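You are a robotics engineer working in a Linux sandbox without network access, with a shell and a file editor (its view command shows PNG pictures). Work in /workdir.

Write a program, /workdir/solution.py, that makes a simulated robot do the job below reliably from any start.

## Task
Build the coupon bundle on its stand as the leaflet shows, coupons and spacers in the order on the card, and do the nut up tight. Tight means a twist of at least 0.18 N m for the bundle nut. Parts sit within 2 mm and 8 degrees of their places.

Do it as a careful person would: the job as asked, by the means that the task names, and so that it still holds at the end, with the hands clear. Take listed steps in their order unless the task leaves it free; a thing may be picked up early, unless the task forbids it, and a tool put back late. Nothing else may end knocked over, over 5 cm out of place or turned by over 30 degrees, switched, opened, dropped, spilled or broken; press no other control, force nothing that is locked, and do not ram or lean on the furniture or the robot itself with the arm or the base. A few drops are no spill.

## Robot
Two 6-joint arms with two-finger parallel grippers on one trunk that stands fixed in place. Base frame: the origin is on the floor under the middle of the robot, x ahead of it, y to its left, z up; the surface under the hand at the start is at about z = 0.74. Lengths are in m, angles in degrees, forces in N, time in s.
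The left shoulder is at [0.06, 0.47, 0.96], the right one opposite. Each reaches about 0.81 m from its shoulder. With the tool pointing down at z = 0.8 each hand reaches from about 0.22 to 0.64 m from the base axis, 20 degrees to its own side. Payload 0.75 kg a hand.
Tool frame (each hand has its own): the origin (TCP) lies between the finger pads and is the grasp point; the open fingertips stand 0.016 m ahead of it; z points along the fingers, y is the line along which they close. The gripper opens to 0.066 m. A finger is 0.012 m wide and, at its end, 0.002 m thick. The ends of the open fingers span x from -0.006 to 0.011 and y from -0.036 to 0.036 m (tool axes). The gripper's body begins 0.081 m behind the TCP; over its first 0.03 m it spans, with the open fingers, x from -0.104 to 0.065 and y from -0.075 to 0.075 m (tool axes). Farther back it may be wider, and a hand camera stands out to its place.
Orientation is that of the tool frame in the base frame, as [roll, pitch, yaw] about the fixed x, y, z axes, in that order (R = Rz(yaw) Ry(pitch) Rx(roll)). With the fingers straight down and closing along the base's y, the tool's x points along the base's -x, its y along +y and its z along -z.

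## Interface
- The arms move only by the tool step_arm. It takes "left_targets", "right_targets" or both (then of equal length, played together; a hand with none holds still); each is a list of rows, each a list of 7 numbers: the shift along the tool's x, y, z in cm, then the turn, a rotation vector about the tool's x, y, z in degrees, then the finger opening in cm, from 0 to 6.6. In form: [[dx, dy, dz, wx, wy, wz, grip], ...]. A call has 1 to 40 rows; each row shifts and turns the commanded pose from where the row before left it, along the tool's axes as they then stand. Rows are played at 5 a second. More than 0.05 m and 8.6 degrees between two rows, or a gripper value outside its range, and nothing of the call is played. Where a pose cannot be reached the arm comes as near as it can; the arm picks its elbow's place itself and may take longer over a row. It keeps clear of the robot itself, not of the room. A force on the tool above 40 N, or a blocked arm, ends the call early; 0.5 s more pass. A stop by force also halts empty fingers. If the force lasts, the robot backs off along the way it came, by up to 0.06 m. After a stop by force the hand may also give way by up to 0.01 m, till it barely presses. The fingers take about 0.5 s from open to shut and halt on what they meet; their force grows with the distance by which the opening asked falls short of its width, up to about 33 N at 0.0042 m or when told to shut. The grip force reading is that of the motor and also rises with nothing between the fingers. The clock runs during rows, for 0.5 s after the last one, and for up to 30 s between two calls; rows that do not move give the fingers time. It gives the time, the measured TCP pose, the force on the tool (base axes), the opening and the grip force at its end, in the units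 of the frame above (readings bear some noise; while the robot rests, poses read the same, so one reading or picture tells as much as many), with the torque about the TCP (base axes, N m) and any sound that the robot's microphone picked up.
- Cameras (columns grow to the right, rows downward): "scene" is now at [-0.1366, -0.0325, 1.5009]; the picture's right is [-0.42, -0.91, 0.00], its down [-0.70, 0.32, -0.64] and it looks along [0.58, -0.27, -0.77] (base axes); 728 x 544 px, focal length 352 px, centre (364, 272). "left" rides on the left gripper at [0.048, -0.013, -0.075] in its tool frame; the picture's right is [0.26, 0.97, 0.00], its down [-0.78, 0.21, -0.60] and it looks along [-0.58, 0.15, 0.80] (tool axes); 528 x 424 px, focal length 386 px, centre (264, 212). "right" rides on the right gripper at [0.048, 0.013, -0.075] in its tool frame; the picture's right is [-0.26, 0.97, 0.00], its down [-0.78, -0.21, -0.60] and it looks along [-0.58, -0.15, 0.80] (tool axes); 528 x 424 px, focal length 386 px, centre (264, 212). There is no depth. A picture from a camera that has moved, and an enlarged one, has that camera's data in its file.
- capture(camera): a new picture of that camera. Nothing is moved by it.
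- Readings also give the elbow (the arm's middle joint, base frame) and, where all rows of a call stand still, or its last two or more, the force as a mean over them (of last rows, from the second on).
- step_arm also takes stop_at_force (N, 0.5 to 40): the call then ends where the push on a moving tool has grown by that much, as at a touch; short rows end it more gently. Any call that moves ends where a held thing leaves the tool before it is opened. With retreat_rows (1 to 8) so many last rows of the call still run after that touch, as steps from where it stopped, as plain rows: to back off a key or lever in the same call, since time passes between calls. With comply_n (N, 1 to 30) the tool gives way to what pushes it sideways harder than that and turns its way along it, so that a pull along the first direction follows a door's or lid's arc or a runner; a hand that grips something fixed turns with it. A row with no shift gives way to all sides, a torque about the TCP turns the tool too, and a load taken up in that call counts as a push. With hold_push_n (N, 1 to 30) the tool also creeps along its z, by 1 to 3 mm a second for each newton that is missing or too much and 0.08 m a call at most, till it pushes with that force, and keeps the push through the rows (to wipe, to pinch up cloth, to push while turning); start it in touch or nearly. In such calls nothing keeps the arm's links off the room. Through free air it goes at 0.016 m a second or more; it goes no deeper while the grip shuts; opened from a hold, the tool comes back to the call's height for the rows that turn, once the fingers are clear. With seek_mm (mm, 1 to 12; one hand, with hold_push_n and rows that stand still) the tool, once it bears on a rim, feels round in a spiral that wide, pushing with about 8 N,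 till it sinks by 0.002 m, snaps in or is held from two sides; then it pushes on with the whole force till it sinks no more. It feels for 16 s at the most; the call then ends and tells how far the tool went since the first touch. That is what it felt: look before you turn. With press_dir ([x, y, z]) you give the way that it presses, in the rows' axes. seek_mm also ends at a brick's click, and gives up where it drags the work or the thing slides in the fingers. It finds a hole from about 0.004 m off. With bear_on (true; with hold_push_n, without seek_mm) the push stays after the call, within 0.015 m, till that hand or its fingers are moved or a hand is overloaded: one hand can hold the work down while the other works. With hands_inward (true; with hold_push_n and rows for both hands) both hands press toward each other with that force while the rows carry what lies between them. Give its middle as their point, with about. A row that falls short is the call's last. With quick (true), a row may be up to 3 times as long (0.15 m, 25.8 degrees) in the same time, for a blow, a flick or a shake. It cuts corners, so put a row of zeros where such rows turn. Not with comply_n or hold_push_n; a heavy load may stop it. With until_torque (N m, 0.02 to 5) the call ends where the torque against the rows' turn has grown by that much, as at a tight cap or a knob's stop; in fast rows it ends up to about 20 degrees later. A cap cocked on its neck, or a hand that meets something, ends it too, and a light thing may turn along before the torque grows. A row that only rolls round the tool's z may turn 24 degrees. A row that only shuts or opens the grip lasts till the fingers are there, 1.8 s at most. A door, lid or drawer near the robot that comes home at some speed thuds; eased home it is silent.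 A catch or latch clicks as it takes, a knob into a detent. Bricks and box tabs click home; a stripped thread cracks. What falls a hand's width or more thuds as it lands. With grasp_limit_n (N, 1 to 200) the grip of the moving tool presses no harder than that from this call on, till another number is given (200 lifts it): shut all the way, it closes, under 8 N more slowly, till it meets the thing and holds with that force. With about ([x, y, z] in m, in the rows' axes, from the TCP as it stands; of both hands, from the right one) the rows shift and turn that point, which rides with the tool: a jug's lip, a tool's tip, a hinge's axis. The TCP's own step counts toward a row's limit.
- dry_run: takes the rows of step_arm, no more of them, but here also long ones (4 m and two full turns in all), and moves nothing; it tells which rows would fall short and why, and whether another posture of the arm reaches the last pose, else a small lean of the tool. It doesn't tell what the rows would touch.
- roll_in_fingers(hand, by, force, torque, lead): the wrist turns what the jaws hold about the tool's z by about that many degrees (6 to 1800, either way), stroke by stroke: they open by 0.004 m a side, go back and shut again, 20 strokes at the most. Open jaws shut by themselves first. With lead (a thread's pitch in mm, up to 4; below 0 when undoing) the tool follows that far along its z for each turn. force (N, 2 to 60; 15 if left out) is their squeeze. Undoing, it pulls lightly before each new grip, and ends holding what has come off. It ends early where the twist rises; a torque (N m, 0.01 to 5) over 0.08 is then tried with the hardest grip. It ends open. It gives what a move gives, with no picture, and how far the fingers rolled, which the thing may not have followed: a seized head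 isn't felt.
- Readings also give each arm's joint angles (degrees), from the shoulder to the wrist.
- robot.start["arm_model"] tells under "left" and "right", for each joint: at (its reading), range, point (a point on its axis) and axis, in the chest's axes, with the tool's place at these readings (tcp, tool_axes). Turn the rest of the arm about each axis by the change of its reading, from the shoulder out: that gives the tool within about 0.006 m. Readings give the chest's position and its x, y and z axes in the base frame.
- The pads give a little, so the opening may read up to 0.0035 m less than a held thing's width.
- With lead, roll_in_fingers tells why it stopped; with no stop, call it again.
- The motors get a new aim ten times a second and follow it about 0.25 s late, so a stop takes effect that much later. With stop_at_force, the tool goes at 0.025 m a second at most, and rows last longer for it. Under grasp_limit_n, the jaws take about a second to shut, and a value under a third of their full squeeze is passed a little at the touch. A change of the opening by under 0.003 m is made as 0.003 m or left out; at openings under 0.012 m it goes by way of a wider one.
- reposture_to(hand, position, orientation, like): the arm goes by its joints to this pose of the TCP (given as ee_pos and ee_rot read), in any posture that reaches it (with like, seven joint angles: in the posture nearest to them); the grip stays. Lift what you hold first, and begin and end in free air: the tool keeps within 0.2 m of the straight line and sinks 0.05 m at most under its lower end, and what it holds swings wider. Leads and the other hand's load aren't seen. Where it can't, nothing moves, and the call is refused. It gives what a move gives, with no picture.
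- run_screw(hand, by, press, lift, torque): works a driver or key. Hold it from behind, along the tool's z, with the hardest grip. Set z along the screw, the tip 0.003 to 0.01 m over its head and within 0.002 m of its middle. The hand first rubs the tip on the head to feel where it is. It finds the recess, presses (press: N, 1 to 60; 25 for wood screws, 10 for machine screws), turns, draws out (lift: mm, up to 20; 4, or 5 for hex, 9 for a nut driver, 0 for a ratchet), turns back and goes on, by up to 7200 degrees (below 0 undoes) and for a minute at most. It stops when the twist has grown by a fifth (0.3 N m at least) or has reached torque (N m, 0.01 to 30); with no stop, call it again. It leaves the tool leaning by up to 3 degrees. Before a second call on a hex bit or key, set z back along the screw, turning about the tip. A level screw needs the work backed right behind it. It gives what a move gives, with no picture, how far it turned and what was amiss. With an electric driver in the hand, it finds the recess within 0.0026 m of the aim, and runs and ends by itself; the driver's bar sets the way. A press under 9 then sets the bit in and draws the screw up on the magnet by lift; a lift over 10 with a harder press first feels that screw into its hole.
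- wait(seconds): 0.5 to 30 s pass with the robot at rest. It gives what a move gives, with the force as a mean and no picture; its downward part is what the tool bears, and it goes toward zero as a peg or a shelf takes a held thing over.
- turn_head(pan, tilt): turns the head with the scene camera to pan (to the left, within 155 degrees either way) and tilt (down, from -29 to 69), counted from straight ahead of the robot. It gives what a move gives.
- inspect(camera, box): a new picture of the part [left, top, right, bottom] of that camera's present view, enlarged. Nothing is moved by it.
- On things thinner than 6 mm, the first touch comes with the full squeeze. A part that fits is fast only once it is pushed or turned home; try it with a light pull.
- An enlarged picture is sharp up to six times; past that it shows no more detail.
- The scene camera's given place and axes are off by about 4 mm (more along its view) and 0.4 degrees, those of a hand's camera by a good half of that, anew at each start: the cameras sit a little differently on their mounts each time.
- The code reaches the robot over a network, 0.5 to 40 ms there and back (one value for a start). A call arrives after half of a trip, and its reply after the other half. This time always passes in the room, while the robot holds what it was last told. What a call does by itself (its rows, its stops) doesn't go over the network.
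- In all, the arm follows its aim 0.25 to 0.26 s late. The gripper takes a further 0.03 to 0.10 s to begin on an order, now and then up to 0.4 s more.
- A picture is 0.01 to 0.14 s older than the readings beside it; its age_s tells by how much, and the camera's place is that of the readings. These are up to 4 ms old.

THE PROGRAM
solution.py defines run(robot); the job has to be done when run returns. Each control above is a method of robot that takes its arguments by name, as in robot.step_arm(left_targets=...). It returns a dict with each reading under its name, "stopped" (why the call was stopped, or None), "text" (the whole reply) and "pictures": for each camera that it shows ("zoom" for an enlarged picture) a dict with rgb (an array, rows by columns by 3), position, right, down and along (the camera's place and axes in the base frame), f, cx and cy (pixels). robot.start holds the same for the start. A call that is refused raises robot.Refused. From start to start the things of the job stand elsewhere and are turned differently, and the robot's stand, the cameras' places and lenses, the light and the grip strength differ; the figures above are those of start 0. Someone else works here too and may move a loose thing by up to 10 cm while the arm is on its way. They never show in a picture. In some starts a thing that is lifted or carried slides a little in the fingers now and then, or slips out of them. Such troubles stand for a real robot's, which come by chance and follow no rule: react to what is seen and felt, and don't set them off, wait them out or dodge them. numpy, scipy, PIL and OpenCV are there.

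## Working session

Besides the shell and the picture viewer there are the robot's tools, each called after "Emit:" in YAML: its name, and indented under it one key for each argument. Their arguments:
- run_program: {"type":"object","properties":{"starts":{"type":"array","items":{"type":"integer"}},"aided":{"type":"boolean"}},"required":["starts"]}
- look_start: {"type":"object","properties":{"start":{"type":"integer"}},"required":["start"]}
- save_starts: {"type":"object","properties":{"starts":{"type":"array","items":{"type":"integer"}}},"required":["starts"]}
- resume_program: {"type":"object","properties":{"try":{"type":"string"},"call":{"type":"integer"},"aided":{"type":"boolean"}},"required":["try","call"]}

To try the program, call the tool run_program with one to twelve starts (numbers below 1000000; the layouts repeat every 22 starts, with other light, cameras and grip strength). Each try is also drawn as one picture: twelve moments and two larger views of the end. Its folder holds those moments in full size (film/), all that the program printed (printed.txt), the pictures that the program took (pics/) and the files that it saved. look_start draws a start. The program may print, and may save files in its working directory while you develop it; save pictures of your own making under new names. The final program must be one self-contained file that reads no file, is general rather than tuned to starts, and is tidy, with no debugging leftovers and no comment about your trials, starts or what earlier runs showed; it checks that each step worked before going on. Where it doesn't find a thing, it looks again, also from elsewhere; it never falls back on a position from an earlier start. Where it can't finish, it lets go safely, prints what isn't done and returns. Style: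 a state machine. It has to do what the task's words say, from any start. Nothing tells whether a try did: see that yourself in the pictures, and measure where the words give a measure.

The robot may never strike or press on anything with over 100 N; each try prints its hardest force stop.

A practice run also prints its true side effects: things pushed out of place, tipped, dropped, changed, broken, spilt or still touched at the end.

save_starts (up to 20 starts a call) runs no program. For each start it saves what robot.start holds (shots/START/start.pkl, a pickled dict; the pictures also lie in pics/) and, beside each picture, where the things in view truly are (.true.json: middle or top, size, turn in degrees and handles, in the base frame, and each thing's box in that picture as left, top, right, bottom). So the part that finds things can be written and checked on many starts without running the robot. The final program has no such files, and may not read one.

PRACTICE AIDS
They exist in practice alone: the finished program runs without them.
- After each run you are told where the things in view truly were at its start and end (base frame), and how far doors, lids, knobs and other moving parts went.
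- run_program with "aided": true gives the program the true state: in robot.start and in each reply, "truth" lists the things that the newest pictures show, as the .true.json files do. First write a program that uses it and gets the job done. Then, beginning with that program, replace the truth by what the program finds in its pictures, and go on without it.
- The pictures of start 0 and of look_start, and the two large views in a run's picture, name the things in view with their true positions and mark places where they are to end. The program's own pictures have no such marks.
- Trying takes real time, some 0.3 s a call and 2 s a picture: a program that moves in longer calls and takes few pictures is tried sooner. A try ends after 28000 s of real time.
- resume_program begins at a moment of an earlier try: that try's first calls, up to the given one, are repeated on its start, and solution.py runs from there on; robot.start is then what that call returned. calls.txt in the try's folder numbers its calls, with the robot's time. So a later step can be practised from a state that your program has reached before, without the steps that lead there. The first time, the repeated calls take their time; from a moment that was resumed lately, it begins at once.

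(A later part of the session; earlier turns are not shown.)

```bash
cd /workdir && ls -la . src tools runs && wc -l src/* tools/* && cat src/a_base.py src/b_shapes.py
```

```text
.:
total 120
drwxr-xr-x  9 agent agent  4096 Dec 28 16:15 .
drwxr-xr-x 22 root  root   4096 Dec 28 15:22 ..
drwxr-xr-x  2 agent agent  4096 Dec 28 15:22 pics
drwxr-xr-x 45 agent agent  4096 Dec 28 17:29 runs
drwxr-xr-x 26 agent agent  4096 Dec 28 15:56 shots
-rw-r--r--  1 agent agent 83965 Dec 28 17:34 solution.py
drwxr-xr-x  2 agent agent  4096 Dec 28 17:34 src
drwxr-xr-x  3 agent agent  4096 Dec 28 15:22 start0
drwxr-xr-x  2 agent agent  4096 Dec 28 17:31 tools
drwxr-xr-x  2 agent agent  4096 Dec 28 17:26 view

runs:
total 180
drwxr-xr-x 45 agent agent 4096 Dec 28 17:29 .
drwxr-xr-x  9 agent agent 4096 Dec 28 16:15 ..
drwxr-xr-x  3 agent agent 4096 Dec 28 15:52 002_start1
drwxr-xr-x  4 agent agent 4096 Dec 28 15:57 004_start0
drwxr-xr-x  4 agent agent 4096 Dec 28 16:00 005_start5
drwxr-xr-x  4 agent agent 4096 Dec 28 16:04 006_start5
drwxr-xr-x  4 agent agent 4096 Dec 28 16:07 007_start5
drwxr-xr-x  4 agent agent 4096 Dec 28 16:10 008_start0
drwxr-xr-x  4 agent agent 4096 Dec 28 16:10 008_start1
drwxr-xr-x  4 agent agent 4096 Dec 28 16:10 008_start5
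drwxr-xr-x  4 agent agent 4096 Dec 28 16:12 009_start5
drwxr-xr-x  4 agent agent 4096 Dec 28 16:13 010_start5
drwxr-xr-x  4 agent agent 4096 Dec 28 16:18 011_start5
drwxr-xr-x  4 agent agent 4096 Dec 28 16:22 012_start22
drwxr-xr-x  4 agent agent 4096 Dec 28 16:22 012_start23
drwxr-xr-x  4 agent agent 4096 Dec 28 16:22 012_start24
drwxr-xr-x  4 agent agent 4096 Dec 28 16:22 012_start25
drwxr-xr-x  4 agent agent 4096 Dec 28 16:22 012_start26
drwxr-xr-x  4 agent agent 4096 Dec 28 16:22 012_start27
drwxr-xr-x  4 agent agent 4096 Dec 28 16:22 012_start28
drwxr-xr-x  4 agent agent 4096 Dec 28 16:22 012_start29
drwxr-xr-x  4 agent agent 4096 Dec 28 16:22 012_start30
drwxr-xr-x  4 agent agent 4096 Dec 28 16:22 012_start31
drwxr-xr-x  4 agent agent 4096 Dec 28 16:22 012_start32
drwxr-xr-x  4 agent agent 4096 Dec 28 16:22 012_start33
drwxr-xr-x  4 agent agent 4096 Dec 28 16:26 013_start11
drwxr-xr-x  4 agent agent 4096 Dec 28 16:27 013_start24
drwxr-xr-x  4 agent agent 4096 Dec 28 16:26 013_start29
drwxr-xr-x  4 agent agent 4096 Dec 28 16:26 013_start5
drwxr-xr-x  4 agent agent 4096 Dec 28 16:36 014_start11
drwxr-xr-x  4 agent agent 4096 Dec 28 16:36 014_start24
drwxr-xr-x  4 agent agent 4096 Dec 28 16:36 014_start5
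drwxr-xr-x  4 agent agent 4096 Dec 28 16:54 015_start1
drwxr-xr-x  4 agent agent 4096 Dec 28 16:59 015_start7
drwxr-xr-x  4 agent agent 4096 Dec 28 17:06 016_start12
drwxr-xr-x  4 agent agent 4096 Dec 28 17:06 016_start13
drwxr-xr-x  4 agent agent 4096 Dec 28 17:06 016_start14
drwxr-xr-x  4 agent agent 4096 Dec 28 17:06 016_start15
drwxr-xr-x  4 agent agent 4096 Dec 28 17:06 016_start16
drwxr-xr-x  4 agent agent 4096 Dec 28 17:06 016_start17
drwxr-xr-x  4 agent agent 4096 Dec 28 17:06 016_start18
drwxr-xr-x  4 agent agent 4096 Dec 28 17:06 016_start19
drwxr-xr-x  4 agent agent 4096 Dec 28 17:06 016_start20
drwxr-xr-x  4 agent agent 4096 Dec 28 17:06 016_start21
drwxr-xr-x  4 agent agent 4096 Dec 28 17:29 017_start5

src:
total 100
drwxr-xr-x 2 agent agent  4096 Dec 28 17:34 .
drwxr-xr-x 9 agent agent  4096 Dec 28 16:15 ..
-rw-r--r-- 1 agent agent  1813 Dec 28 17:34 a_base.py
-rw-r--r-- 1 agent agent  8130 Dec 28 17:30 b_shapes.py
-rw-r--r-- 1 agent agent  9928 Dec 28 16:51 c_vision.py
-rw-r--r-- 1 agent agent 11046 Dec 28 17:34 d_survey.py
-rw-r--r-- 1 agent agent  2783 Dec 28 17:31 e_chain.py
-rw-r--r-- 1 agent agent 12727 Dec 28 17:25 f_arm.py
-rw-r--r-- 1 agent agent 11123 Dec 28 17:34 g_plan.py
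-rw-r--r-- 1 agent agent 21578 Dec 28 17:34 h_job.py

tools:
total 228
drwxr-xr-x 2 agent agent  4096 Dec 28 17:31 .
drwxr-xr-x 9 agent agent  4096 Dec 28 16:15 ..
-rw-r--r-- 1 agent agent  1661 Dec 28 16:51 aided.py
-rw-r--r-- 1 agent agent   296 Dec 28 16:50 build.py
-rw-r--r-- 1 agent agent  3321 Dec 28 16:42 cal_finger.py
-rw-r--r-- 1 agent agent  2184 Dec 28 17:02 cal_parts.py
-rw-r--r-- 1 agent agent  1822 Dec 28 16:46 cal_scale.py
-rw-r--r-- 1 agent agent  3382 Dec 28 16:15 cal_stand.py
-rw-r--r-- 1 agent agent  1780 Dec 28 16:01 camerr.py
-rw-r--r-- 1 agent agent  1743 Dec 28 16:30 dev.py
-rw-r--r-- 1 agent agent  1112 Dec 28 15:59 e1.py
-rw-r--r-- 1 agent agent  1299 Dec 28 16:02 e2.py
-rw-r--r-- 1 agent agent  1214 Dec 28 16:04 e3.py
-rw-r--r-- 1 agent agent  1400 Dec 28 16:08 e4.py
-rw-r--r-- 1 agent agent  1460 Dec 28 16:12 e5.py
-rw-r--r-- 1 agent agent  1251 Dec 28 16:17 e6.py
-rw-r--r-- 1 agent agent   741 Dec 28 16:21 e7.py
-rw-r--r-- 1 agent agent  2379 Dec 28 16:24 e8.py
-rw-r--r-- 1 agent agent  2162 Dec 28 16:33 e9.py
-rw-r--r-- 1 agent agent  4636 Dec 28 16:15 fit0.py
-rw-r--r-- 1 agent agent  1030 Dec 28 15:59 layouts.py
-rw-r--r-- 1 agent agent  5133 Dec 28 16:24 lib0.py
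-rw-r--r-- 1 agent agent   250 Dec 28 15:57 m.py
-rw-r--r-- 1 agent agent   655 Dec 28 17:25 mk_lay.py
-rw-r--r-- 1 agent agent   842 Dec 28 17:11 mk_sv.py
-rw-r--r-- 1 agent agent   729 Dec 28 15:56 mont.py
-rw-r--r-- 1 agent agent 10719 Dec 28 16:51 old_job.txt
-rw-r--r-- 1 agent agent   725 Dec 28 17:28 p_hand.py
-rw-r--r-- 1 agent agent   402 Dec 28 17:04 p_survey.py
-rw-r--r-- 1 agent agent  1004 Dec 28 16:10 plot.py
-rw-r--r-- 1 agent agent  1287 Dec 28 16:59 rec.py
-rw-r--r-- 1 agent agent  4835 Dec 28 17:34 record.py
-rw-r--r-- 1 agent agent  2079 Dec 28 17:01 replay.py
-rw-r--r-- 1 agent agent   802 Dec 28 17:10 sv.py
-rw-r--r-- 1 agent agent   460 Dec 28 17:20 t_card.py
-rw-r--r-- 1 agent agent  1440 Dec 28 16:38 t_err.py
-rw-r--r-- 1 agent agent  1013 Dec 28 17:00 t_map.py
-rw-r--r-- 1 agent agent  1459 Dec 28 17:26 t_plan.py
-rw-r--r-- 1 agent agent  1156 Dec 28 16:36 t_ramp.py
-rw-r--r-- 1 agent agent  2239 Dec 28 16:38 t_stand.py
-rw-r--r-- 1 agent agent  2507 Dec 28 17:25 t_survey.py
-rw-r--r-- 1 agent agent  1266 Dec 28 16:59 t_track.py
-rw-r--r-- 1 agent agent   451 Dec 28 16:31 t_v.py
-rw-r--r-- 1 agent agent   554 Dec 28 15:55 tab.py
-rw-r--r-- 1 agent agent  1004 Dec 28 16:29 truth.py
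-rw-r--r-- 1 agent agent   710 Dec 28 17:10 x1.py
-rw-r--r-- 1 agent agent   771 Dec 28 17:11 x2.py
-rw-r--r-- 1 agent agent  1759 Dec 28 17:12 x3.py
-rw-r--r-- 1 agent agent   486 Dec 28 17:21 x4.py
-rw-r--r-- 1 agent agent  1215 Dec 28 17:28 x5.py
-rw-r--r-- 1 agent agent  1075 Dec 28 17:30 x6.py
-rw-r--r-- 1 agent agent   606 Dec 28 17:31 x7.py
    71 src/a_base.py
   173 src/b_shapes.py
   187 src/c_vision.py
   194 src/d_survey.py
    55 src/e_chain.py
   256 src/f_arm.py
   207 src/g_plan.py
   440 src/h_job.py
    24 tools/aided.py
     4 tools/build.py
    57 tools/cal_finger.py
    33 tools/cal_parts.py
    24 tools/cal_scale.py
    40 tools/cal_stand.py
    29 tools/camerr.py
    29 tools/dev.py
    27 tools/e1.py
    29 tools/e2.py
    27 tools/e3.py
    30 tools/e4.py
    30 tools/e5.py
    33 tools/e6.py
    16 tools/e7.py
    40 tools/e8.py
    34 tools/e9.py
    79 tools/fit0.py
    21 tools/layouts.py
    92 tools/lib0.py
     7 tools/m.py
     7 tools/mk_lay.py
    14 tools/mk_sv.py
    18 tools/mont.py
   228 tools/old_job.txt
    10 tools/p_hand.py
     7 tools/p_survey.py
    19 tools/plot.py
    16 tools/rec.py
    78 tools/record.py
    34 tools/replay.py
    15 tools/sv.py
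    10 tools/t_card.py
    23 tools/t_err.py
    15 tools/t_map.py
    23 tools/t_plan.py
    16 tools/t_ramp.py
    29 tools/t_stand.py
    26 tools/t_survey.py
    19 tools/t_track.py
     8 tools/t_v.py
    12 tools/tab.py
    16 tools/truth.py
    19 tools/x1.py
    14 tools/x2.py
    23 tools/x3.py
     7 tools/x4.py
    24 tools/x5.py
    14 tools/x6.py
     7 tools/x7.py
  3039 total
"""Builds the coupon bundle on its stand in the order on the card and tightens the nut."""

import contextlib
import copy
import functools
import itertools

import cv2
import numpy as np
from numpy.linalg import inv, norm
from scipy.ndimage import minimum_filter1d
from scipy.optimize import least_squares
from scipy.spatial import ConvexHull
from scipy.spatial.transform import Rotation

MM = 0.001
TABLE = 0.74
UP = np.array([0.0, 0.0, 1.0])


# ---------------------------------------------------------------- poses (4 x 4 matrices)

def pose(rotation=np.eye(3), place=(0, 0, 0)):
    result = np.eye(4)
    result[:3, :3], result[:3, 3] = rotation, place
    return result


def shift(*place):
    return pose(place=np.ravel(place))


def turn(axis, degrees):
    return pose(Rotation.from_euler(axis, degrees, degrees=True).as_matrix())


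def upright(x, y, z, yaw=0.0):
    return shift(x, y, z) @ turn('z', yaw)


def apply(frame, points):
    return np.asarray(points) @ frame[:3, :3].T + frame[:3, 3]


def yaw_of(frame):
    return np.degrees(np.arctan2(frame[1, 0], frame[0, 0]))


def tilt_of(frame):
    return np.degrees(np.arccos(np.clip(frame[2, 2], -1, 1)))


def wrap(degrees, period=360):
    return (degrees + period / 2) % period - period / 2


def difference(goal, start):
    """The shift and the rotation vector that lead from one pose to the other, in outer axes."""
    rotation = Rotation.from_matrix(goal[:3, :3] @ start[:3, :3].T)
    return np.r_[goal[:3, 3] - start[:3, 3], rotation.as_rotvec()]


def moved(start, step):
    """The reverse of difference."""
    return pose(Rotation.from_rotvec(step[3:]).as_matrix() @ start[:3, :3], start[:3, 3] + step[:3])


def apart(first, second):
    """The level distance between two poses."""
    return norm(first[:2, 3] - second[:2, 3])


# ---------------------------------------------------------------- shapes (given in mm)

def circle(radius, z, x=0.0, y=0.0, count=32):
    angles = np.arange(count) * 2 * np.pi / count
    return np.c_[x + radius * np.cos(angles), y + radius * np.sin(angles), np.full(count, z)] * MM


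def rectangle(length, width, z, rounding=0.0):
    angles = np.linspace(0, np.pi / 2, 6 if rounding else 1)
    quarter = np.c_[np.cos(angles), np.sin(angles)] * rounding + [length / 2 - rounding, width / 2 - rounding]
    half = np.vstack([quarter, quarter[::-1] * [-1, 1]])
    return np.c_[np.vstack([half, -half]), np.full(2 * len(half), z)] * MM


def along(corners, eye, spacing):
    """Points on a loop, spaced as the eye sees it and closer in bends, and its direction at each."""
    sides = np.roll(corners, -1, axis=0) - corners
    rays = (corners - eye) / norm(corners - eye, axis=1)[:, None]
    shares = norm(np.cross(sides, rays), axis=1) / spacing + 0.7
    ends = np.cumsum(shares)
    at = np.arange(0.5, ends[-1])
    side = np.searchsorted(ends, at)
    points = corners[side] + sides[side] * (1 - (ends[side] - at) / shares[side])[:, None]
    return points, sides[side] / norm(sides[side], axis=1)[:, None]


class Solid:
    """The convex body round some loops of corners, perhaps with a bore along its z axis."""

    def __init__(self, *loops, bore=0.0):
        self.corners = np.vstack(loops)
        self.hull = ConvexHull(self.corners)
        self.faces = np.unique(self.hull.equations.round(7), axis=0)
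        self.bore = bore * MM

    def hides(self, points, eye, margin):
        rays = eye - points
        rate = rays @ self.faces[:, :3].T + 1e-12
        crossing = (margin - points @ self.faces[:, :3].T - self.faces[:, 3]) / rate
        enter = np.where(rate < 0, crossing, 0).max(1).clip(0, None)
        leave = np.where(rate > 0, crossing, 1).min(1).clip(None, 1)
        widest = np.maximum(*(norm((points + at[:, None] * rays)[:, :2], axis=1) for at in (enter, leave)))
        return (enter < leave) & (widest > self.bore - margin)

    def distance(self, points):
        return (points @ self.faces[:, :3].T + self.faces[:, 3]).max(1)

    def skeleton(self):
        """Points spread along the body's edges."""
        ends = self.corners[self.hull.simplices]
        sides = zip(ends.reshape(-1, 3), np.roll(ends, 1, axis=1).reshape(-1, 3))
        points = np.vstack([np.linspace(a, b, int(norm(b - a) / (4 * MM)) + 2) for a, b in sides])
        return points[np.unique(np.round(points / (2.5 * MM)), axis=0, return_index=True)[1]]

    def silhouette(self, eye):
        rays = self.corners - eye
        flat = rays @ np.linalg.svd(rays.mean(0)[None])[2].T
        return self.corners[cv2.convexHull((1000 * flat[:, 1:] / flat[:, :1]).astype(np.float32), returnPoints=False)[:, 0]]


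class Shape:
    """Solids, with the upper rims and hole rims that show as edges inside their silhouettes."""

    def __init__(self, solids, spacing, rims=(), holes=()):
        self.solids, self.spacing, self.rims, self.holes = solids, spacing * MM, list(rims), list(holes)
        self.corners = np.vstack([solid.corners for solid in solids])
        self.height = self.corners[:, 2].max()
        self.radius = norm(self.corners[:, :2], axis=1).max()

    def skeleton(self):
        return np.vstack([solid.skeleton() for solid in self.solids])

    def hides(self, points, eye, margin):
        return np.any([solid.hides(points, eye, margin) for solid in self.solids], axis=0)

    def distance(self, points):
        return np.min([solid.distance(points) for solid in self.solids], axis=0)

    def edges(self, eye):
        """Points on the edges that the eye sees, and the edges' directions."""
        lines = [along(loop, eye, self.spacing) for loop in [s.silhouette(eye) for s in self.solids] + self.holes]
        for loop in self.rims:
            points, directions = along(loop, eye, self.spacing)
            near = (np.cross(directions, UP) * (eye - points)).sum(1) > 0.2 * norm(eye - points, axis=1)
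            lines.append((points[near], directions[near]))
        points, directions = (np.vstack(column) for column in zip(*lines))
        seen = ~self.hides(points, eye, -0.1 * MM)
        return points[seen], directions[seen]


def box(x, y, z):
    return Solid(np.array(list(itertools.product(x, y, z))) * MM)


def plate(length, width, height, rounding):
    top = rectangle(length, width, height, rounding)
    body = Solid(rectangle(length, width, 0, rounding), top, bore=4.4)
    return Shape([body], 1.0, [top], [circle(4.4, height), circle(3.7, height - 0.7)])


def ring(radius, height, chamfer, *mouth):
    """A chamfered ring. mouth gives the radius and depth of each circle at the top of its hole."""
    rims = [circle(radius, height - chamfer), circle(radius - chamfer, height)]
    body = Solid(circle(radius - chamfer, 0), circle(radius, chamfer), *rims, bore=mouth[0][0])
    return Shape([body], radius / 16, rims, [circle(size, height - depth) for size, depth in mouth])


def fingers(opening, corners):
    return [Solid((np.array(corners) * MM + [0, opening / 2, 0]) * [1, side, 1]) for side in (1, -1)]


TIP = [(8.4, -0.08, 16), (8.4, 1.6, 16), (-1.5, -0.08, 16), (-1.5, 1.6, 16)]


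def fingertips(opening):
    """The ends of the fingers, as exactly as the hand camera shows them."""
    return Shape(fingers(opening, TIP + [(14.55, 15.47, -15), (-12.65, 3.02, -15), (13.5, 4, -15), (-7, 9.5, -15)]), 0.5)


@functools.lru_cache(None)
def gripper(millimetres):
    """The room that the gripper and its camera take up at an opening."""
    middle = [(30, 3, -45), (30, 29, -45), (-25, 3, -45), (-25, 25, -45)]
    root = [(28, -3, -80), (28, 30, -80), (-23, -3, -80), (-23, 30, -80)]
    bracket = [(x, y, z) for x, z in ((-30, -100), (-107, -97), (-115, -122), (-72, -143), (-30, -138)) for y in (-26, 26)]
    rail, camera, wrist = box((-24, 34), (-76, 76), (-102, -79)), box((30, 66), (-27, 27), (-98, -73)), box((-45, 45), (-45, 45), (-230, -100))
    body = [rail, camera, wrist, Solid(np.array(bracket) * MM)]
    return Shape(fingers(millimetres * MM, TIP + middle) + fingers(millimetres * MM, middle + root) + body, 2.0)


def bare_stand():
    """The origin lies under the middle of the foot, and y points to the two guide rods."""
    rim = rectangle(84, 56, 15.4)
    foot = Solid(rectangle(84, 56, 0), rim, rectangle(82.8, 54.8, 16))
    sleeve = Solid(circle(3.5, 16), circle(3.5, 99.2))
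    thread = Solid(circle(3, 98), circle(3, 113.3), circle(2, 115))
    rods = [Solid(circle(2.5, 16, x, 15.7), circle(2.5, 99.2, x, 15.7), circle(0.7, 101.1, x, 15.7)) for x in (-20, 20)]
    return Shape([foot, sleeve, thread] + rods, 2.0, [rim], [circle(2, 115)])


STAND, FOOT = bare_stand(), 16 * MM
COUPON = plate(50.8, 25.4, 3, 1.4)
END_PLATE = plate(58, 25.4, 4, 4.5)
SPACER = ring(7.5, 8, 0.6, (4.4, 0), (3.7, 0.7))
NUT = ring(13, 14, 1.0, (3.2, 0))
BOARD = Shape([box((-90, 90), (-50, 50), (0, 6))], 4.0)
RACK = Shape([box((-92, 92), (-76, 76), (0, 6))], 4.0)
PLINTH = Shape([box((-100, 178), (-600, 600), (0, 96))], 4.0)


@functools.lru_cache(None)
def loaded_stand(parts):
    """The stand with these shapes stacked on it."""
    solids, rims, height = list(STAND.solids), list(STAND.rims), FOOT
    for part in parts:
        solids += [Solid(solid.corners + height * UP) for solid in part.solids]
        rims += [rim + height * UP for rim in part.rims]
        height += part.height
    return Shape(solids, 1.5, rims, STAND.holes)


def clearance(shape, frame, obstacles):
    """The least distance, up to 5 cm, from a shape to some (shape, pose) pairs."""
    least = 0.05
    for other, place in obstacles:
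        for first, second, between in ((shape, other, inv(frame) @ place), (other, shape, inv(place) @ frame)):
            points = apply(between, second.skeleton)
            points = points[((points > first.corners.min(0) - least) & (points < first.corners.max(0) + least)).all(1)]
            if len(points):
                least = min(least, first.distance(points).min())
    return least
```

```bash
cd /workdir && cat src/h_job.py
```

```text
# ---------------------------------------------------------------- the job

SEEN = 0.5
STAND_MASS, PART_MASS = 0.64, 0.017
MOST_SETBACKS = 8


class Job:
    """A state machine: each state is a method that returns the next one, or raises a Setback."""

    def __init__(self, robot):
        self.link = Link(robot)
        self.arms = [Arm(self.link, side) for side in ('left', 'right')]
        self.layout = Layout()
        self.planner = Planner(self.arms, self.layout)
        self.order = None
        self.bias = np.zeros(2)       # from where the head's camera shows things to where the hands find them
        self.stand_shown = None       # where the head's camera shows the stand, till it is moved
        self.places = []              # all places at which the stand has stood
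        self.ready = False            # whether the stand is between the arms and both have seen it there
        self.part = self.grasp = None
        self.held = None              # the pose in the tool of what was gripped, till it is let go
        self.missed = []              # places at which a hand did not find a part
        self.setbacks, self.attempts = [], 0

    def run(self):
        state = self.prepare
        while state:
            try:
                state = state()
            except Setback as setback:
                self.setbacks.append(setback)
                self.planner.whim = len(self.setbacks) - 1
                state = self.recover if len(self.setbacks) <= MOST_SETBACKS else self.give_up

    @property
    def arm(self):
        return self.grasp.arm

    @property
    def wanted(self):
        return (self.order + ['nut'])[len(self.layout.stack)]

    # ------------------------------------------------ moving

    def park(self, but=None):
        for arm in self.arms:
            if arm is not but and apart(arm.pose, arm.rest) > 0.05:
                arm.opening = WIDE
                arm.travel(arm.rest, self.layout.obstacles(), speed=0.22)

    def above(self, height):
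        """The tool's pose that holds the part on the stud's axis, at a height over the stand's underside."""
        return self.layout.stand @ shift(0, 0, height) @ inv(self.held)

    def held_height(self):
        return (self.arm.pose @ self.held)[2, 3] - self.layout.stand[2, 3]

    def withdraw(self, arm):
        """Takes a hand straight up, if it is near the stud till it is over that."""
        tool, height = arm.pose, TABLE + 0.06
        if self.layout.stand is not None and apart(tool, self.layout.stand) < 0.1:
            height = TABLE + STAND.height + 0.04
        if tool[2, 3] < height:
            arm.line(arm.within_reach(shift(0, 0, height - tool[2, 3]) @ tool), 0.07, free=False)

    def let_go(self, opening):
        self.held = None
        self.arm.lead.load = 0.0
        self.arm.set_fingers(opening)
        self.withdraw(self.arm)

    def put_down(self, goal):
        """Sets the held part down at a pose."""
        arm, tool = self.arm, goal @ inv(self.held)
        lowest = apply(tool, gripper(round(arm.width / MM)).corners)[:, 2].min()
        tool = shift(0, 0, max(TABLE - lowest, 0) + 0.5 * MM) @ tool
        arm.travel(shift(0, 0, 0.02) @ tool, self.layout.obstacles(), (self.part.shape, self.held))
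        arm.line(tool, 0.03)
        arm.settle(tool, (5 * MM, 1.5 * MM), tries=1)
        self.part.pose, self.part.examined = goal, False
        self.layout.parts.append(self.part)
        self.part = None
        self.let_go(self.grasp.opening)

    def carry_stand(self, goal):
        """Swings the raised stand to a place and sets it down."""
        arm, tool = self.arm, goal @ inv(self.held)
        arm.trace(arm.arc(arm.pose, arm.raised(tool, CARRY_HEIGHT)), 0.09)
        arm.line(shift(0, 0, 0.008) @ tool, 0.04)
        arm.line(shift(0, 0, -2 * MM) @ tool, 0.015)
        arm.lead.load = 0.0
        arm.line(tool, 0.02, free=False)
        self.layout.stand = upright(*(arm.pose @ self.held)[:2, 3], TABLE, yaw_of(arm.pose @ self.held))
        self.places.append(self.layout.stand)
        self.stand_shown = None
        self.let_go(self.grasp.opening)
        arm.set_fingers(WIDE)

    # ------------------------------------------------ looking

    def correct_bias(self):
        if self.stand_shown is not None:
            offset = self.layout.stand[:2, 3] - self.stand_shown - self.bias
            self.bias += offset
            self.layout.slide(offset)

    def viewpoints(self, arm, target, height, ways):
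        """Brings a hand's camera to look at a point from each of some (yaw, lean) in turn."""
        self.park(but=arm)
        for yaw, lean in ways:
            goal = viewpoint(target, arm.bearing(shift(target)) + yaw, lean, height)
            if strain(arm, [goal]) < np.inf and self.layout.has_room(goal, WIDE, 0.02, None):
                arm.opening = WIDE
                arm.travel(goal, self.layout.obstacles())
                yield goal

    def find_stand(self, view, shape, doubt):
        """Fits the stand, allowing for a doubt of some millimetres in its place."""
        guess = self.layout.stand
        if doubt <= 8:
            return locate(view, shape, [guess], doubt * MM, (10, 10, 3, 1, 1, 5))
        steps = (-doubt / 7, 0, doubt / 7)
        guesses = [guess @ shift(0, 0, 2 * z * MM) @ turn('xyz', (a, b, c)) for a, b, c, z in itertools.product(steps, repeat=4)]
        return locate(view, shape, guesses, doubt * MM, (10, 10, 10, 3, 3, 5), 6)

    def sight_stand(self, arm, count):
        """Looks at the stand from several sides, which also shows how the arm's joints are off."""
        layout, seen = self.layout, 0
        ways = ((0, 10), (65, 10), (110, 0), (-65, 10), (0, 30), (-110, 0), (30, 22), (-30, 22), (0, 20), (20, 36), (-20, 36))
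        for _ in self.viewpoints(arm, layout.stand[:3, 3] + 0.06 * UP, 0.11, ways):
            doubt = 28 if not arm.sightings else 16 if seen < 2 else 10
            fit = self.find_stand(arm.look(surroundings(STAND, layout.stand, doubt * MM)), layout.bundle, doubt)
            if fit.score > SEEN:
                arm.sightings.append((arm.joints - arm.offsets, inv(arm.pose) @ fit.pose, len(self.places) - 1))
                layout.stand = arm.calibrate_joints(self.places)
                seen += 1
            if seen == count:
                break
        if seen < 2:
            raise Setback('the stand is not where it was seen')
        self.correct_bias()

    def find_part(self):
        """Fits the chosen part, first as lying level, then as leaning on something or lying on its side."""
        part, shape = self.part, self.part.shape
        view = self.arm.look(surroundings(shape, part.pose, 17 * MM), [(self.layout.bundle, self.layout.stand)])
        level = [upright(*part.pose[:2, 3], TABLE + height, yaw_of(part.pose)) for height in (0, BOARD.height if part.round else RIBS)]
        fit = locate(view, shape, [part.pose] if part.examined else level, 16 * MM, (10, 10, 3, 1.5, 1.5, 5), 4)
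        if fit.score < 0.62 and not part.examined:
            tilts, middle = ((20, 40, 60, 90), TABLE + shape.radius) if part.round else ((10, 22), TABLE + RIBS)
            tilted = [upright(*part.pose[:2, 3], middle, yaw_of(part.pose) + way) @ turn('x', tilt) @ turn('z', -way) @ shift(0, 0, -shape.height / 2)
                      for tilt in tilts for way in range(0, 360, 20 if part.round else 45)]
            other = locate(view, shape, tilted, 16 * MM, (10, 10, 4, 12, 12, 8), 8)
            fit = other if other.score > fit.score + 0.05 else fit
        if fit.score < SEEN:
            self.missed.append(part.pose.copy())
            raise Setback(f'the {part.name} is not where it was seen')
        return fit.pose if tilt_of(fit.pose) > 6 else upright(*fit.pose[:3, 3], yaw_of(fit.pose))

    def find_board(self):
        """Measures where the board's edge runs if the part is close to it."""
        for shape, frame in self.layout.trays:
            if shape is BOARD and np.abs((np.abs(apply(inv(frame), self.part.pose[:3, 3])) - shape.corners.max(0))[:2].max()) < 0.025:
                fit = locate(self.arm.look(), shape, [frame], 8 * MM, (5, 5, 1, 0.5, 0.5, 2))
                if fit.score > SEEN:
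                    frame[:] = fit.pose

    def find_held(self):
        """Measures how the part lies in the fingers."""
        arm, shape = self.arm, self.part.shape
        view = arm.look(surroundings(shape, arm.pose @ self.held, 7 * MM)).within(arm.pose)
        swings = [shift(self.held[:3, 3]) @ turn('y', angle) @ pose(self.held[:3, :3]) for angle in (0, -10, 10)]
        fit = locate(view, shape, swings, 6 * MM, (3, 0.4, 3, 1.5, 6, 1.5))
        if fit.score < 0.4:
            raise Setback(f'the {self.part.name} is not seen in the fingers')
        self.held = fit.pose

    def take_in(self, overview, bias):
        """Adds the parts that an overview shows and that are not known yet."""
        layout, back = self.layout, shift(*-bias, 0)
        for part in overview.parts([(shape, back @ frame) for shape, frame in layout.trays], (layout.bundle, back @ layout.stand)):
            part.pose[:2, 3] += bias
            known = [other for other in layout.parts if apart(other.pose, part.pose) < 0.015]
            if all(other.doubtful and not part.doubtful for other in known):
                layout.parts = [other for other in layout.parts if other not in known] + [part]

    def candidates(self):
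        """The parts of the wanted kind, the surest first."""
        misses = lambda part: sum(apart(part.pose, place) < 0.02 for place in self.missed)
        parts = [part for part in self.layout.parts if part.name == self.wanted and misses(part) < 3]
        return sorted(parts, key=lambda part: (misses(part), part.doubtful, apart(part.pose, self.layout.stand)))

    # ------------------------------------------------ states: getting ready

    def prepare(self):
        for arm in self.arms:
            arm.calibrate_camera()
        return self.read_order

    def read_order(self):
        self.park()
        for pan, tilt in ((-5, 43), (20, 35), (-25, 35)):
            self.link.call('turn_head', pan=pan, tilt=tilt)
            whole = View(self.link.picture('scene'))
            for y in (0.22, 0.45, -0.1, -0.45):
                corners = [(0.75, y + side, z) for side in (-0.37, 0.37) for z in (TABLE, TABLE + 0.28)]
                self.order = read_card(View(self.link.picture('scene', window(whole, corners))))
                if self.order:
                    return self.survey
        raise Setback('the card cannot be read')

    def survey(self):
        """Finds everything on the table with the head's camera."""
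        layout = self.layout
        self.park()
        self.link.call('turn_head', pan=-5 + 3 * (len(self.setbacks) % 3), tilt=43)
        whole = View(self.link.picture('scene'))
        tiles = [[(x + a, y + b, TABLE) for a in (-0.17, 0.17) for b in (-0.18, 0.18)] for x in (0.36, 0.65) for y in (0.36, 0.02, -0.32, -0.62)]
        overview = Overview([View(self.link.picture('scene', window(whole, tile))) for tile in tiles])
        fit = overview.stand(layout.bundle)
        if fit.score < 0.38:
            raise Setback('the stand is not found')
        self.stand_shown, stand = fit.pose[:2, 3], upright(*(fit.pose[:2, 3] + self.bias), TABLE, yaw_of(fit.pose))
        if self.ready and apart(stand, layout.stand) < 0.012 and abs(wrap(yaw_of(stand) - yaw_of(layout.stand))) < 5:
            self.bias = layout.stand[:2, 3] - self.stand_shown
        else:
            layout.stand, self.ready = stand, False
            self.places.append(stand)
        layout.trays = [(shape, shift(*self.bias, 0) @ frame) for shape, frame in overview.trays()]
        layout.back, layout.parts = overview.back() + self.bias, []
        self.take_in(overview, self.bias)
        return self.choose if self.ready else self.fetch_stand

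    def fetch_stand(self):
        """Brings the stand to where both arms can work on it, or a stage nearer to there."""
        layout = self.layout
        x, y, _ = layout.stand[:3, 3]
        if 0.235 < x < 0.35 and abs(y) < 0.075 and abs(wrap(yaw_of(layout.stand) + 90)) < 12:
            return self.meet_stand
        self.part, self.grasp = None, self.planner.carrying()
        if not self.grasp:
            raise Setback('there is no way to bring the stand between the arms')
        arm = self.arm
        self.sight_stand(arm, 3)
        tool = self.grasp.tool(layout.stand)
        arm.travel(arm.within_reach(self.grasp.outlook(layout.stand)), layout.obstacles())
        arm.opening = self.grasp.opening
        arm.line(tool @ shift(0, 0, -0.02))
        arm.line(tool)
        arm.settle(tool, (1.5 * MM, 2 * MM))
        arm.set_fingers(0)
        if not 2 * MM < arm.width < 8 * MM:
            raise Setback('the stud was missed')
        self.held = inv(arm.pose) @ layout.stand
        arm.lead.load = STAND_MASS + PART_MASS * len(layout.stack)
        arm.line(arm.raised(tool, CARRY_HEIGHT), 0.04)
        if self.held_height() < 0.025:
            arm.line(arm.raised(arm.pose, CARRY_HEIGHT - self.held_height()), 0.04)
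        if self.held_height() < 0.022:
            raise Setback('the stand cannot be lifted')
        self.carry_stand(self.grasp.goal)
        return self.fetch_stand

    def meet_stand(self):
        """Lets each arm see the stand at its work spot."""
        for arm in sorted(self.arms, key=lambda arm: apart(arm.pose, self.layout.stand)):
            self.sight_stand(arm, int(np.clip(7 - len(arm.sightings), 2, 5)))
        self.ready = True
        return self.survey if self.stand_shown is None else self.choose

    # ------------------------------------------------ states: one part

    def choose(self):
        for part in self.candidates():
            grasp, sure = self.planner.taking(part)
            if grasp:
                self.part, self.grasp, self.attempts = part, grasp, 0
                part.doubtful |= not sure
                return self.examine
        return self.look_around

    def look_around(self):
        """Searches the table with the hands' cameras, beginning round the stand."""
        if not self.setbacks:
            raise Setback(f'no {self.wanted} is found')
        layout, known = self.layout, self.candidates()
        stops = [(arm, layout.stand[:3, 3], yaw) for arm in self.arms for yaw in (0, 90, -90)]
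        stops += [(self.arms[y < 0], np.array([x, y, TABLE]), 0) for y in (0.12, 0.35, -0.12, -0.35, -0.58) for x in (0.36, 0.58)]
        for arm, target, yaw in stops:
            for _ in self.viewpoints(arm, target, 0.2, [(yaw, -10)]):
                self.take_in(Overview([arm.look()]), np.zeros(2))
                if any(part not in known and not part.doubtful for part in self.candidates()):
                    return self.choose
        if len(self.candidates()) > len(known):
            return self.choose
        raise Setback(f'no {self.wanted} is found within reach')

    def examine(self):
        """Looks at the chosen part from close by, and plans anew if it lies otherwise than thought."""
        part, arm = self.part, self.arm
        self.park(but=arm)
        arm.opening = WIDE
        arm.travel(self.grasp.outlook(part.pose), self.layout.obstacles())
        found = self.find_part()
        change = difference(found, part.pose)
        self.layout.slide(change[:2])
        otherwise = part.doubtful or abs(change[2]) > 3 * MM or norm(change[3:]) > np.radians(8)
        first, part.pose, part.examined = not part.examined, found, True
        if first and otherwise:
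            self.find_board()
            return self.choose
        return self.pick

    def pick(self):
        part, grasp, arm = self.part, self.grasp, self.arm
        tool = grasp.tool(part.pose)
        span = np.ptp(apply(inv(grasp.grip), part.shape.corners)[:, 1])
        arm.opening = grasp.opening
        arm.line(shift(0, 0, 0.016) @ tool)
        arm.settle(shift(0, 0, 0.016) @ tool, (1.5 * MM, 4 * MM))
        arm.line(tool, 0.04)
        arm.settle(tool, (1.8 * MM, MM), tries=2)
        arm.set_fingers(span - 8 * MM)
        if abs(arm.width - span + 1.5 * MM) > 3 * MM:
            raise Setback(f'the {part.name} was missed')
        self.held = inv(grasp.grip)
        self.held[[0, 2], 3] = (inv(arm.pose) @ part.pose @ grasp.twin)[[0, 2], 3]
        self.layout.parts.remove(part)
        self.withdraw(arm)
        return self.align if grasp.goal is None else self.relay

    def relay(self):
        """Puts the part down where it can be taken the right way."""
        self.find_held()
        self.put_down(self.grasp.goal)
        return self.choose

    def align(self):
        """Measures the part in the fingers and the stud below it."""
        arm, layout, part = self.arm, self.layout, self.part
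        self.withdraw(arm)
        arm.travel(stud_outlook(layout.stand, self.above(STAND.height)), layout.obstacles(), (part.shape, self.held))
        self.find_held()
        upper = [layout.stand[:3, 3] + (x, y, z) for x in (-0.035, 0.035) for y in (-0.035, 0.035) for z in (0.07, 0.12)]
        fit = self.find_stand(arm.look(np.array(upper), [(part.shape, arm.pose @ self.held)]), layout.bundle, 8)
        if fit.score < 0.4:
            raise Setback('the stand is not where it was seen')
        layout.stand = upright(*(apply(fit.pose, STAND.height * UP) - STAND.height * UP), yaw_of(fit.pose))
        return self.thread

    def thread(self):
        """Brings the part's hole over the stud's tip and lowers it."""
        arm, hover = self.arm, self.above(STAND.height + 4 * MM)
        arm.line(shift(0, 0, 6 * MM) @ hover, 0.05)
        arm.line(hover, 0.03)
        arm.settle(hover, (0.8 * MM, 2 * MM), self.held[:3, 3])
        if self.part.shape is NUT:
            return self.start_nut
        arm.line(self.above(STAND.height - 7 * MM), 0.02, free=False)
        if self.held_height() < STAND.height - 3.5 * MM:
            return self.lower
        self.attempts += 1
        if self.attempts > 3:
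            raise Setback(f'the {self.part.name} does not go on the stud')
        return self.align

    def lower(self):
        """Takes the part down the stud as far as there is room for the hand, and lets go."""
        arm, layout = self.arm, self.layout
        opening = min(arm.width + 9 * MM, WIDE)
        lowest, hand = STAND.height - 8 * MM, gripper(round(opening / MM))
        while lowest > layout.stack_height + 3 * MM and clearance(hand, self.above(lowest - MM), layout.obstacles()) > 2 * MM:
            lowest -= MM
        arm.line(self.above(max(lowest, STAND.height - 0.022)), 0.025, free=False)
        if lowest < STAND.height - 0.022:
            arm.line(self.above(lowest), 0.04, free=False)
        self.let_go(opening)
        return self.check

    def check(self):
        """Looks whether the part lies on top of the stack."""
        arm, layout, part = self.arm, self.layout, self.part
        self.part, height = None, layout.stack_height
        shape = loaded_stand(tuple(other.shape for other in layout.stack + [part]))
        yaw = wrap(yaw_of(arm.pose @ DOWN) - arm.bearing(layout.stand))
        for _ in self.viewpoints(arm, layout.stand[:3, 3] + (height + 0.01) * UP, 0.14 - height / 2, [(yaw, 15), (yaw / 3, 25), (-yaw / 2, 10)]):
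            view = arm.look(surroundings(STAND, layout.stand, 5 * MM))
            stand = self.find_stand(view, shape, 8)
            seat = stand.pose @ shift(0, 0, height)
            view.blockers.append((Shape(STAND.solids[1:], 2), stand.pose))
            fit = locate(view, part.shape, [seat], 2 * MM, (1, 1, 2, 2, 2, 4))
            error = difference(fit.pose, seat)
            if stand.score > 0.35 and fit.score > 0.45 and norm(error[:3]) < 2 * MM and norm(error[3:]) < np.radians(8):
                layout.stack.append(part)
                self.setbacks, self.planner.whim = [], 0.0
                return self.choose
        raise Setback(f'the {part.name} is not in its place on the stand')

    # ------------------------------------------------ states: the nut

    def start_nut(self):
        return None

    # ------------------------------------------------ states: trouble

    def free_hands(self):
        """Puts back what a hand still holds and gets it clear. Tells whether a part was lost from it."""
        gripped = self.held is not None
        if gripped and self.arm.width > self.arm.opening + 2.5 * MM:
            if self.part:
                self.withdraw(self.arm)
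                self.put_down(self.part.pose @ self.grasp.twin)
            else:
                self.carry_stand(self.layout.stand)
            return False
        if self.grasp and self.arm.opening < WIDE:
            self.let_go(min(self.arm.width + 16 * MM, WIDE))
        for arm in self.arms:
            self.withdraw(arm)
        return gripped and self.part is not None

    def recover(self):
        if self.free_hands() and apart(self.arm.pose, self.layout.stand) < 0.05:
            return self.check
        self.part = None
        return self.survey if self.order else self.read_order

    def give_up(self):
        for step in (self.free_hands, lambda: self.grasp and self.let_go(WIDE), self.park):
            with contextlib.suppress(Setback):
                step()
        missing = (self.order or [])[len(self.layout.stack):]
        print(f'Not done: {self.setbacks[-1]}. Not on the stand: {", ".join(missing) or "-"}. The nut is not tight.')


def run(robot):
    Job(robot).run()
```

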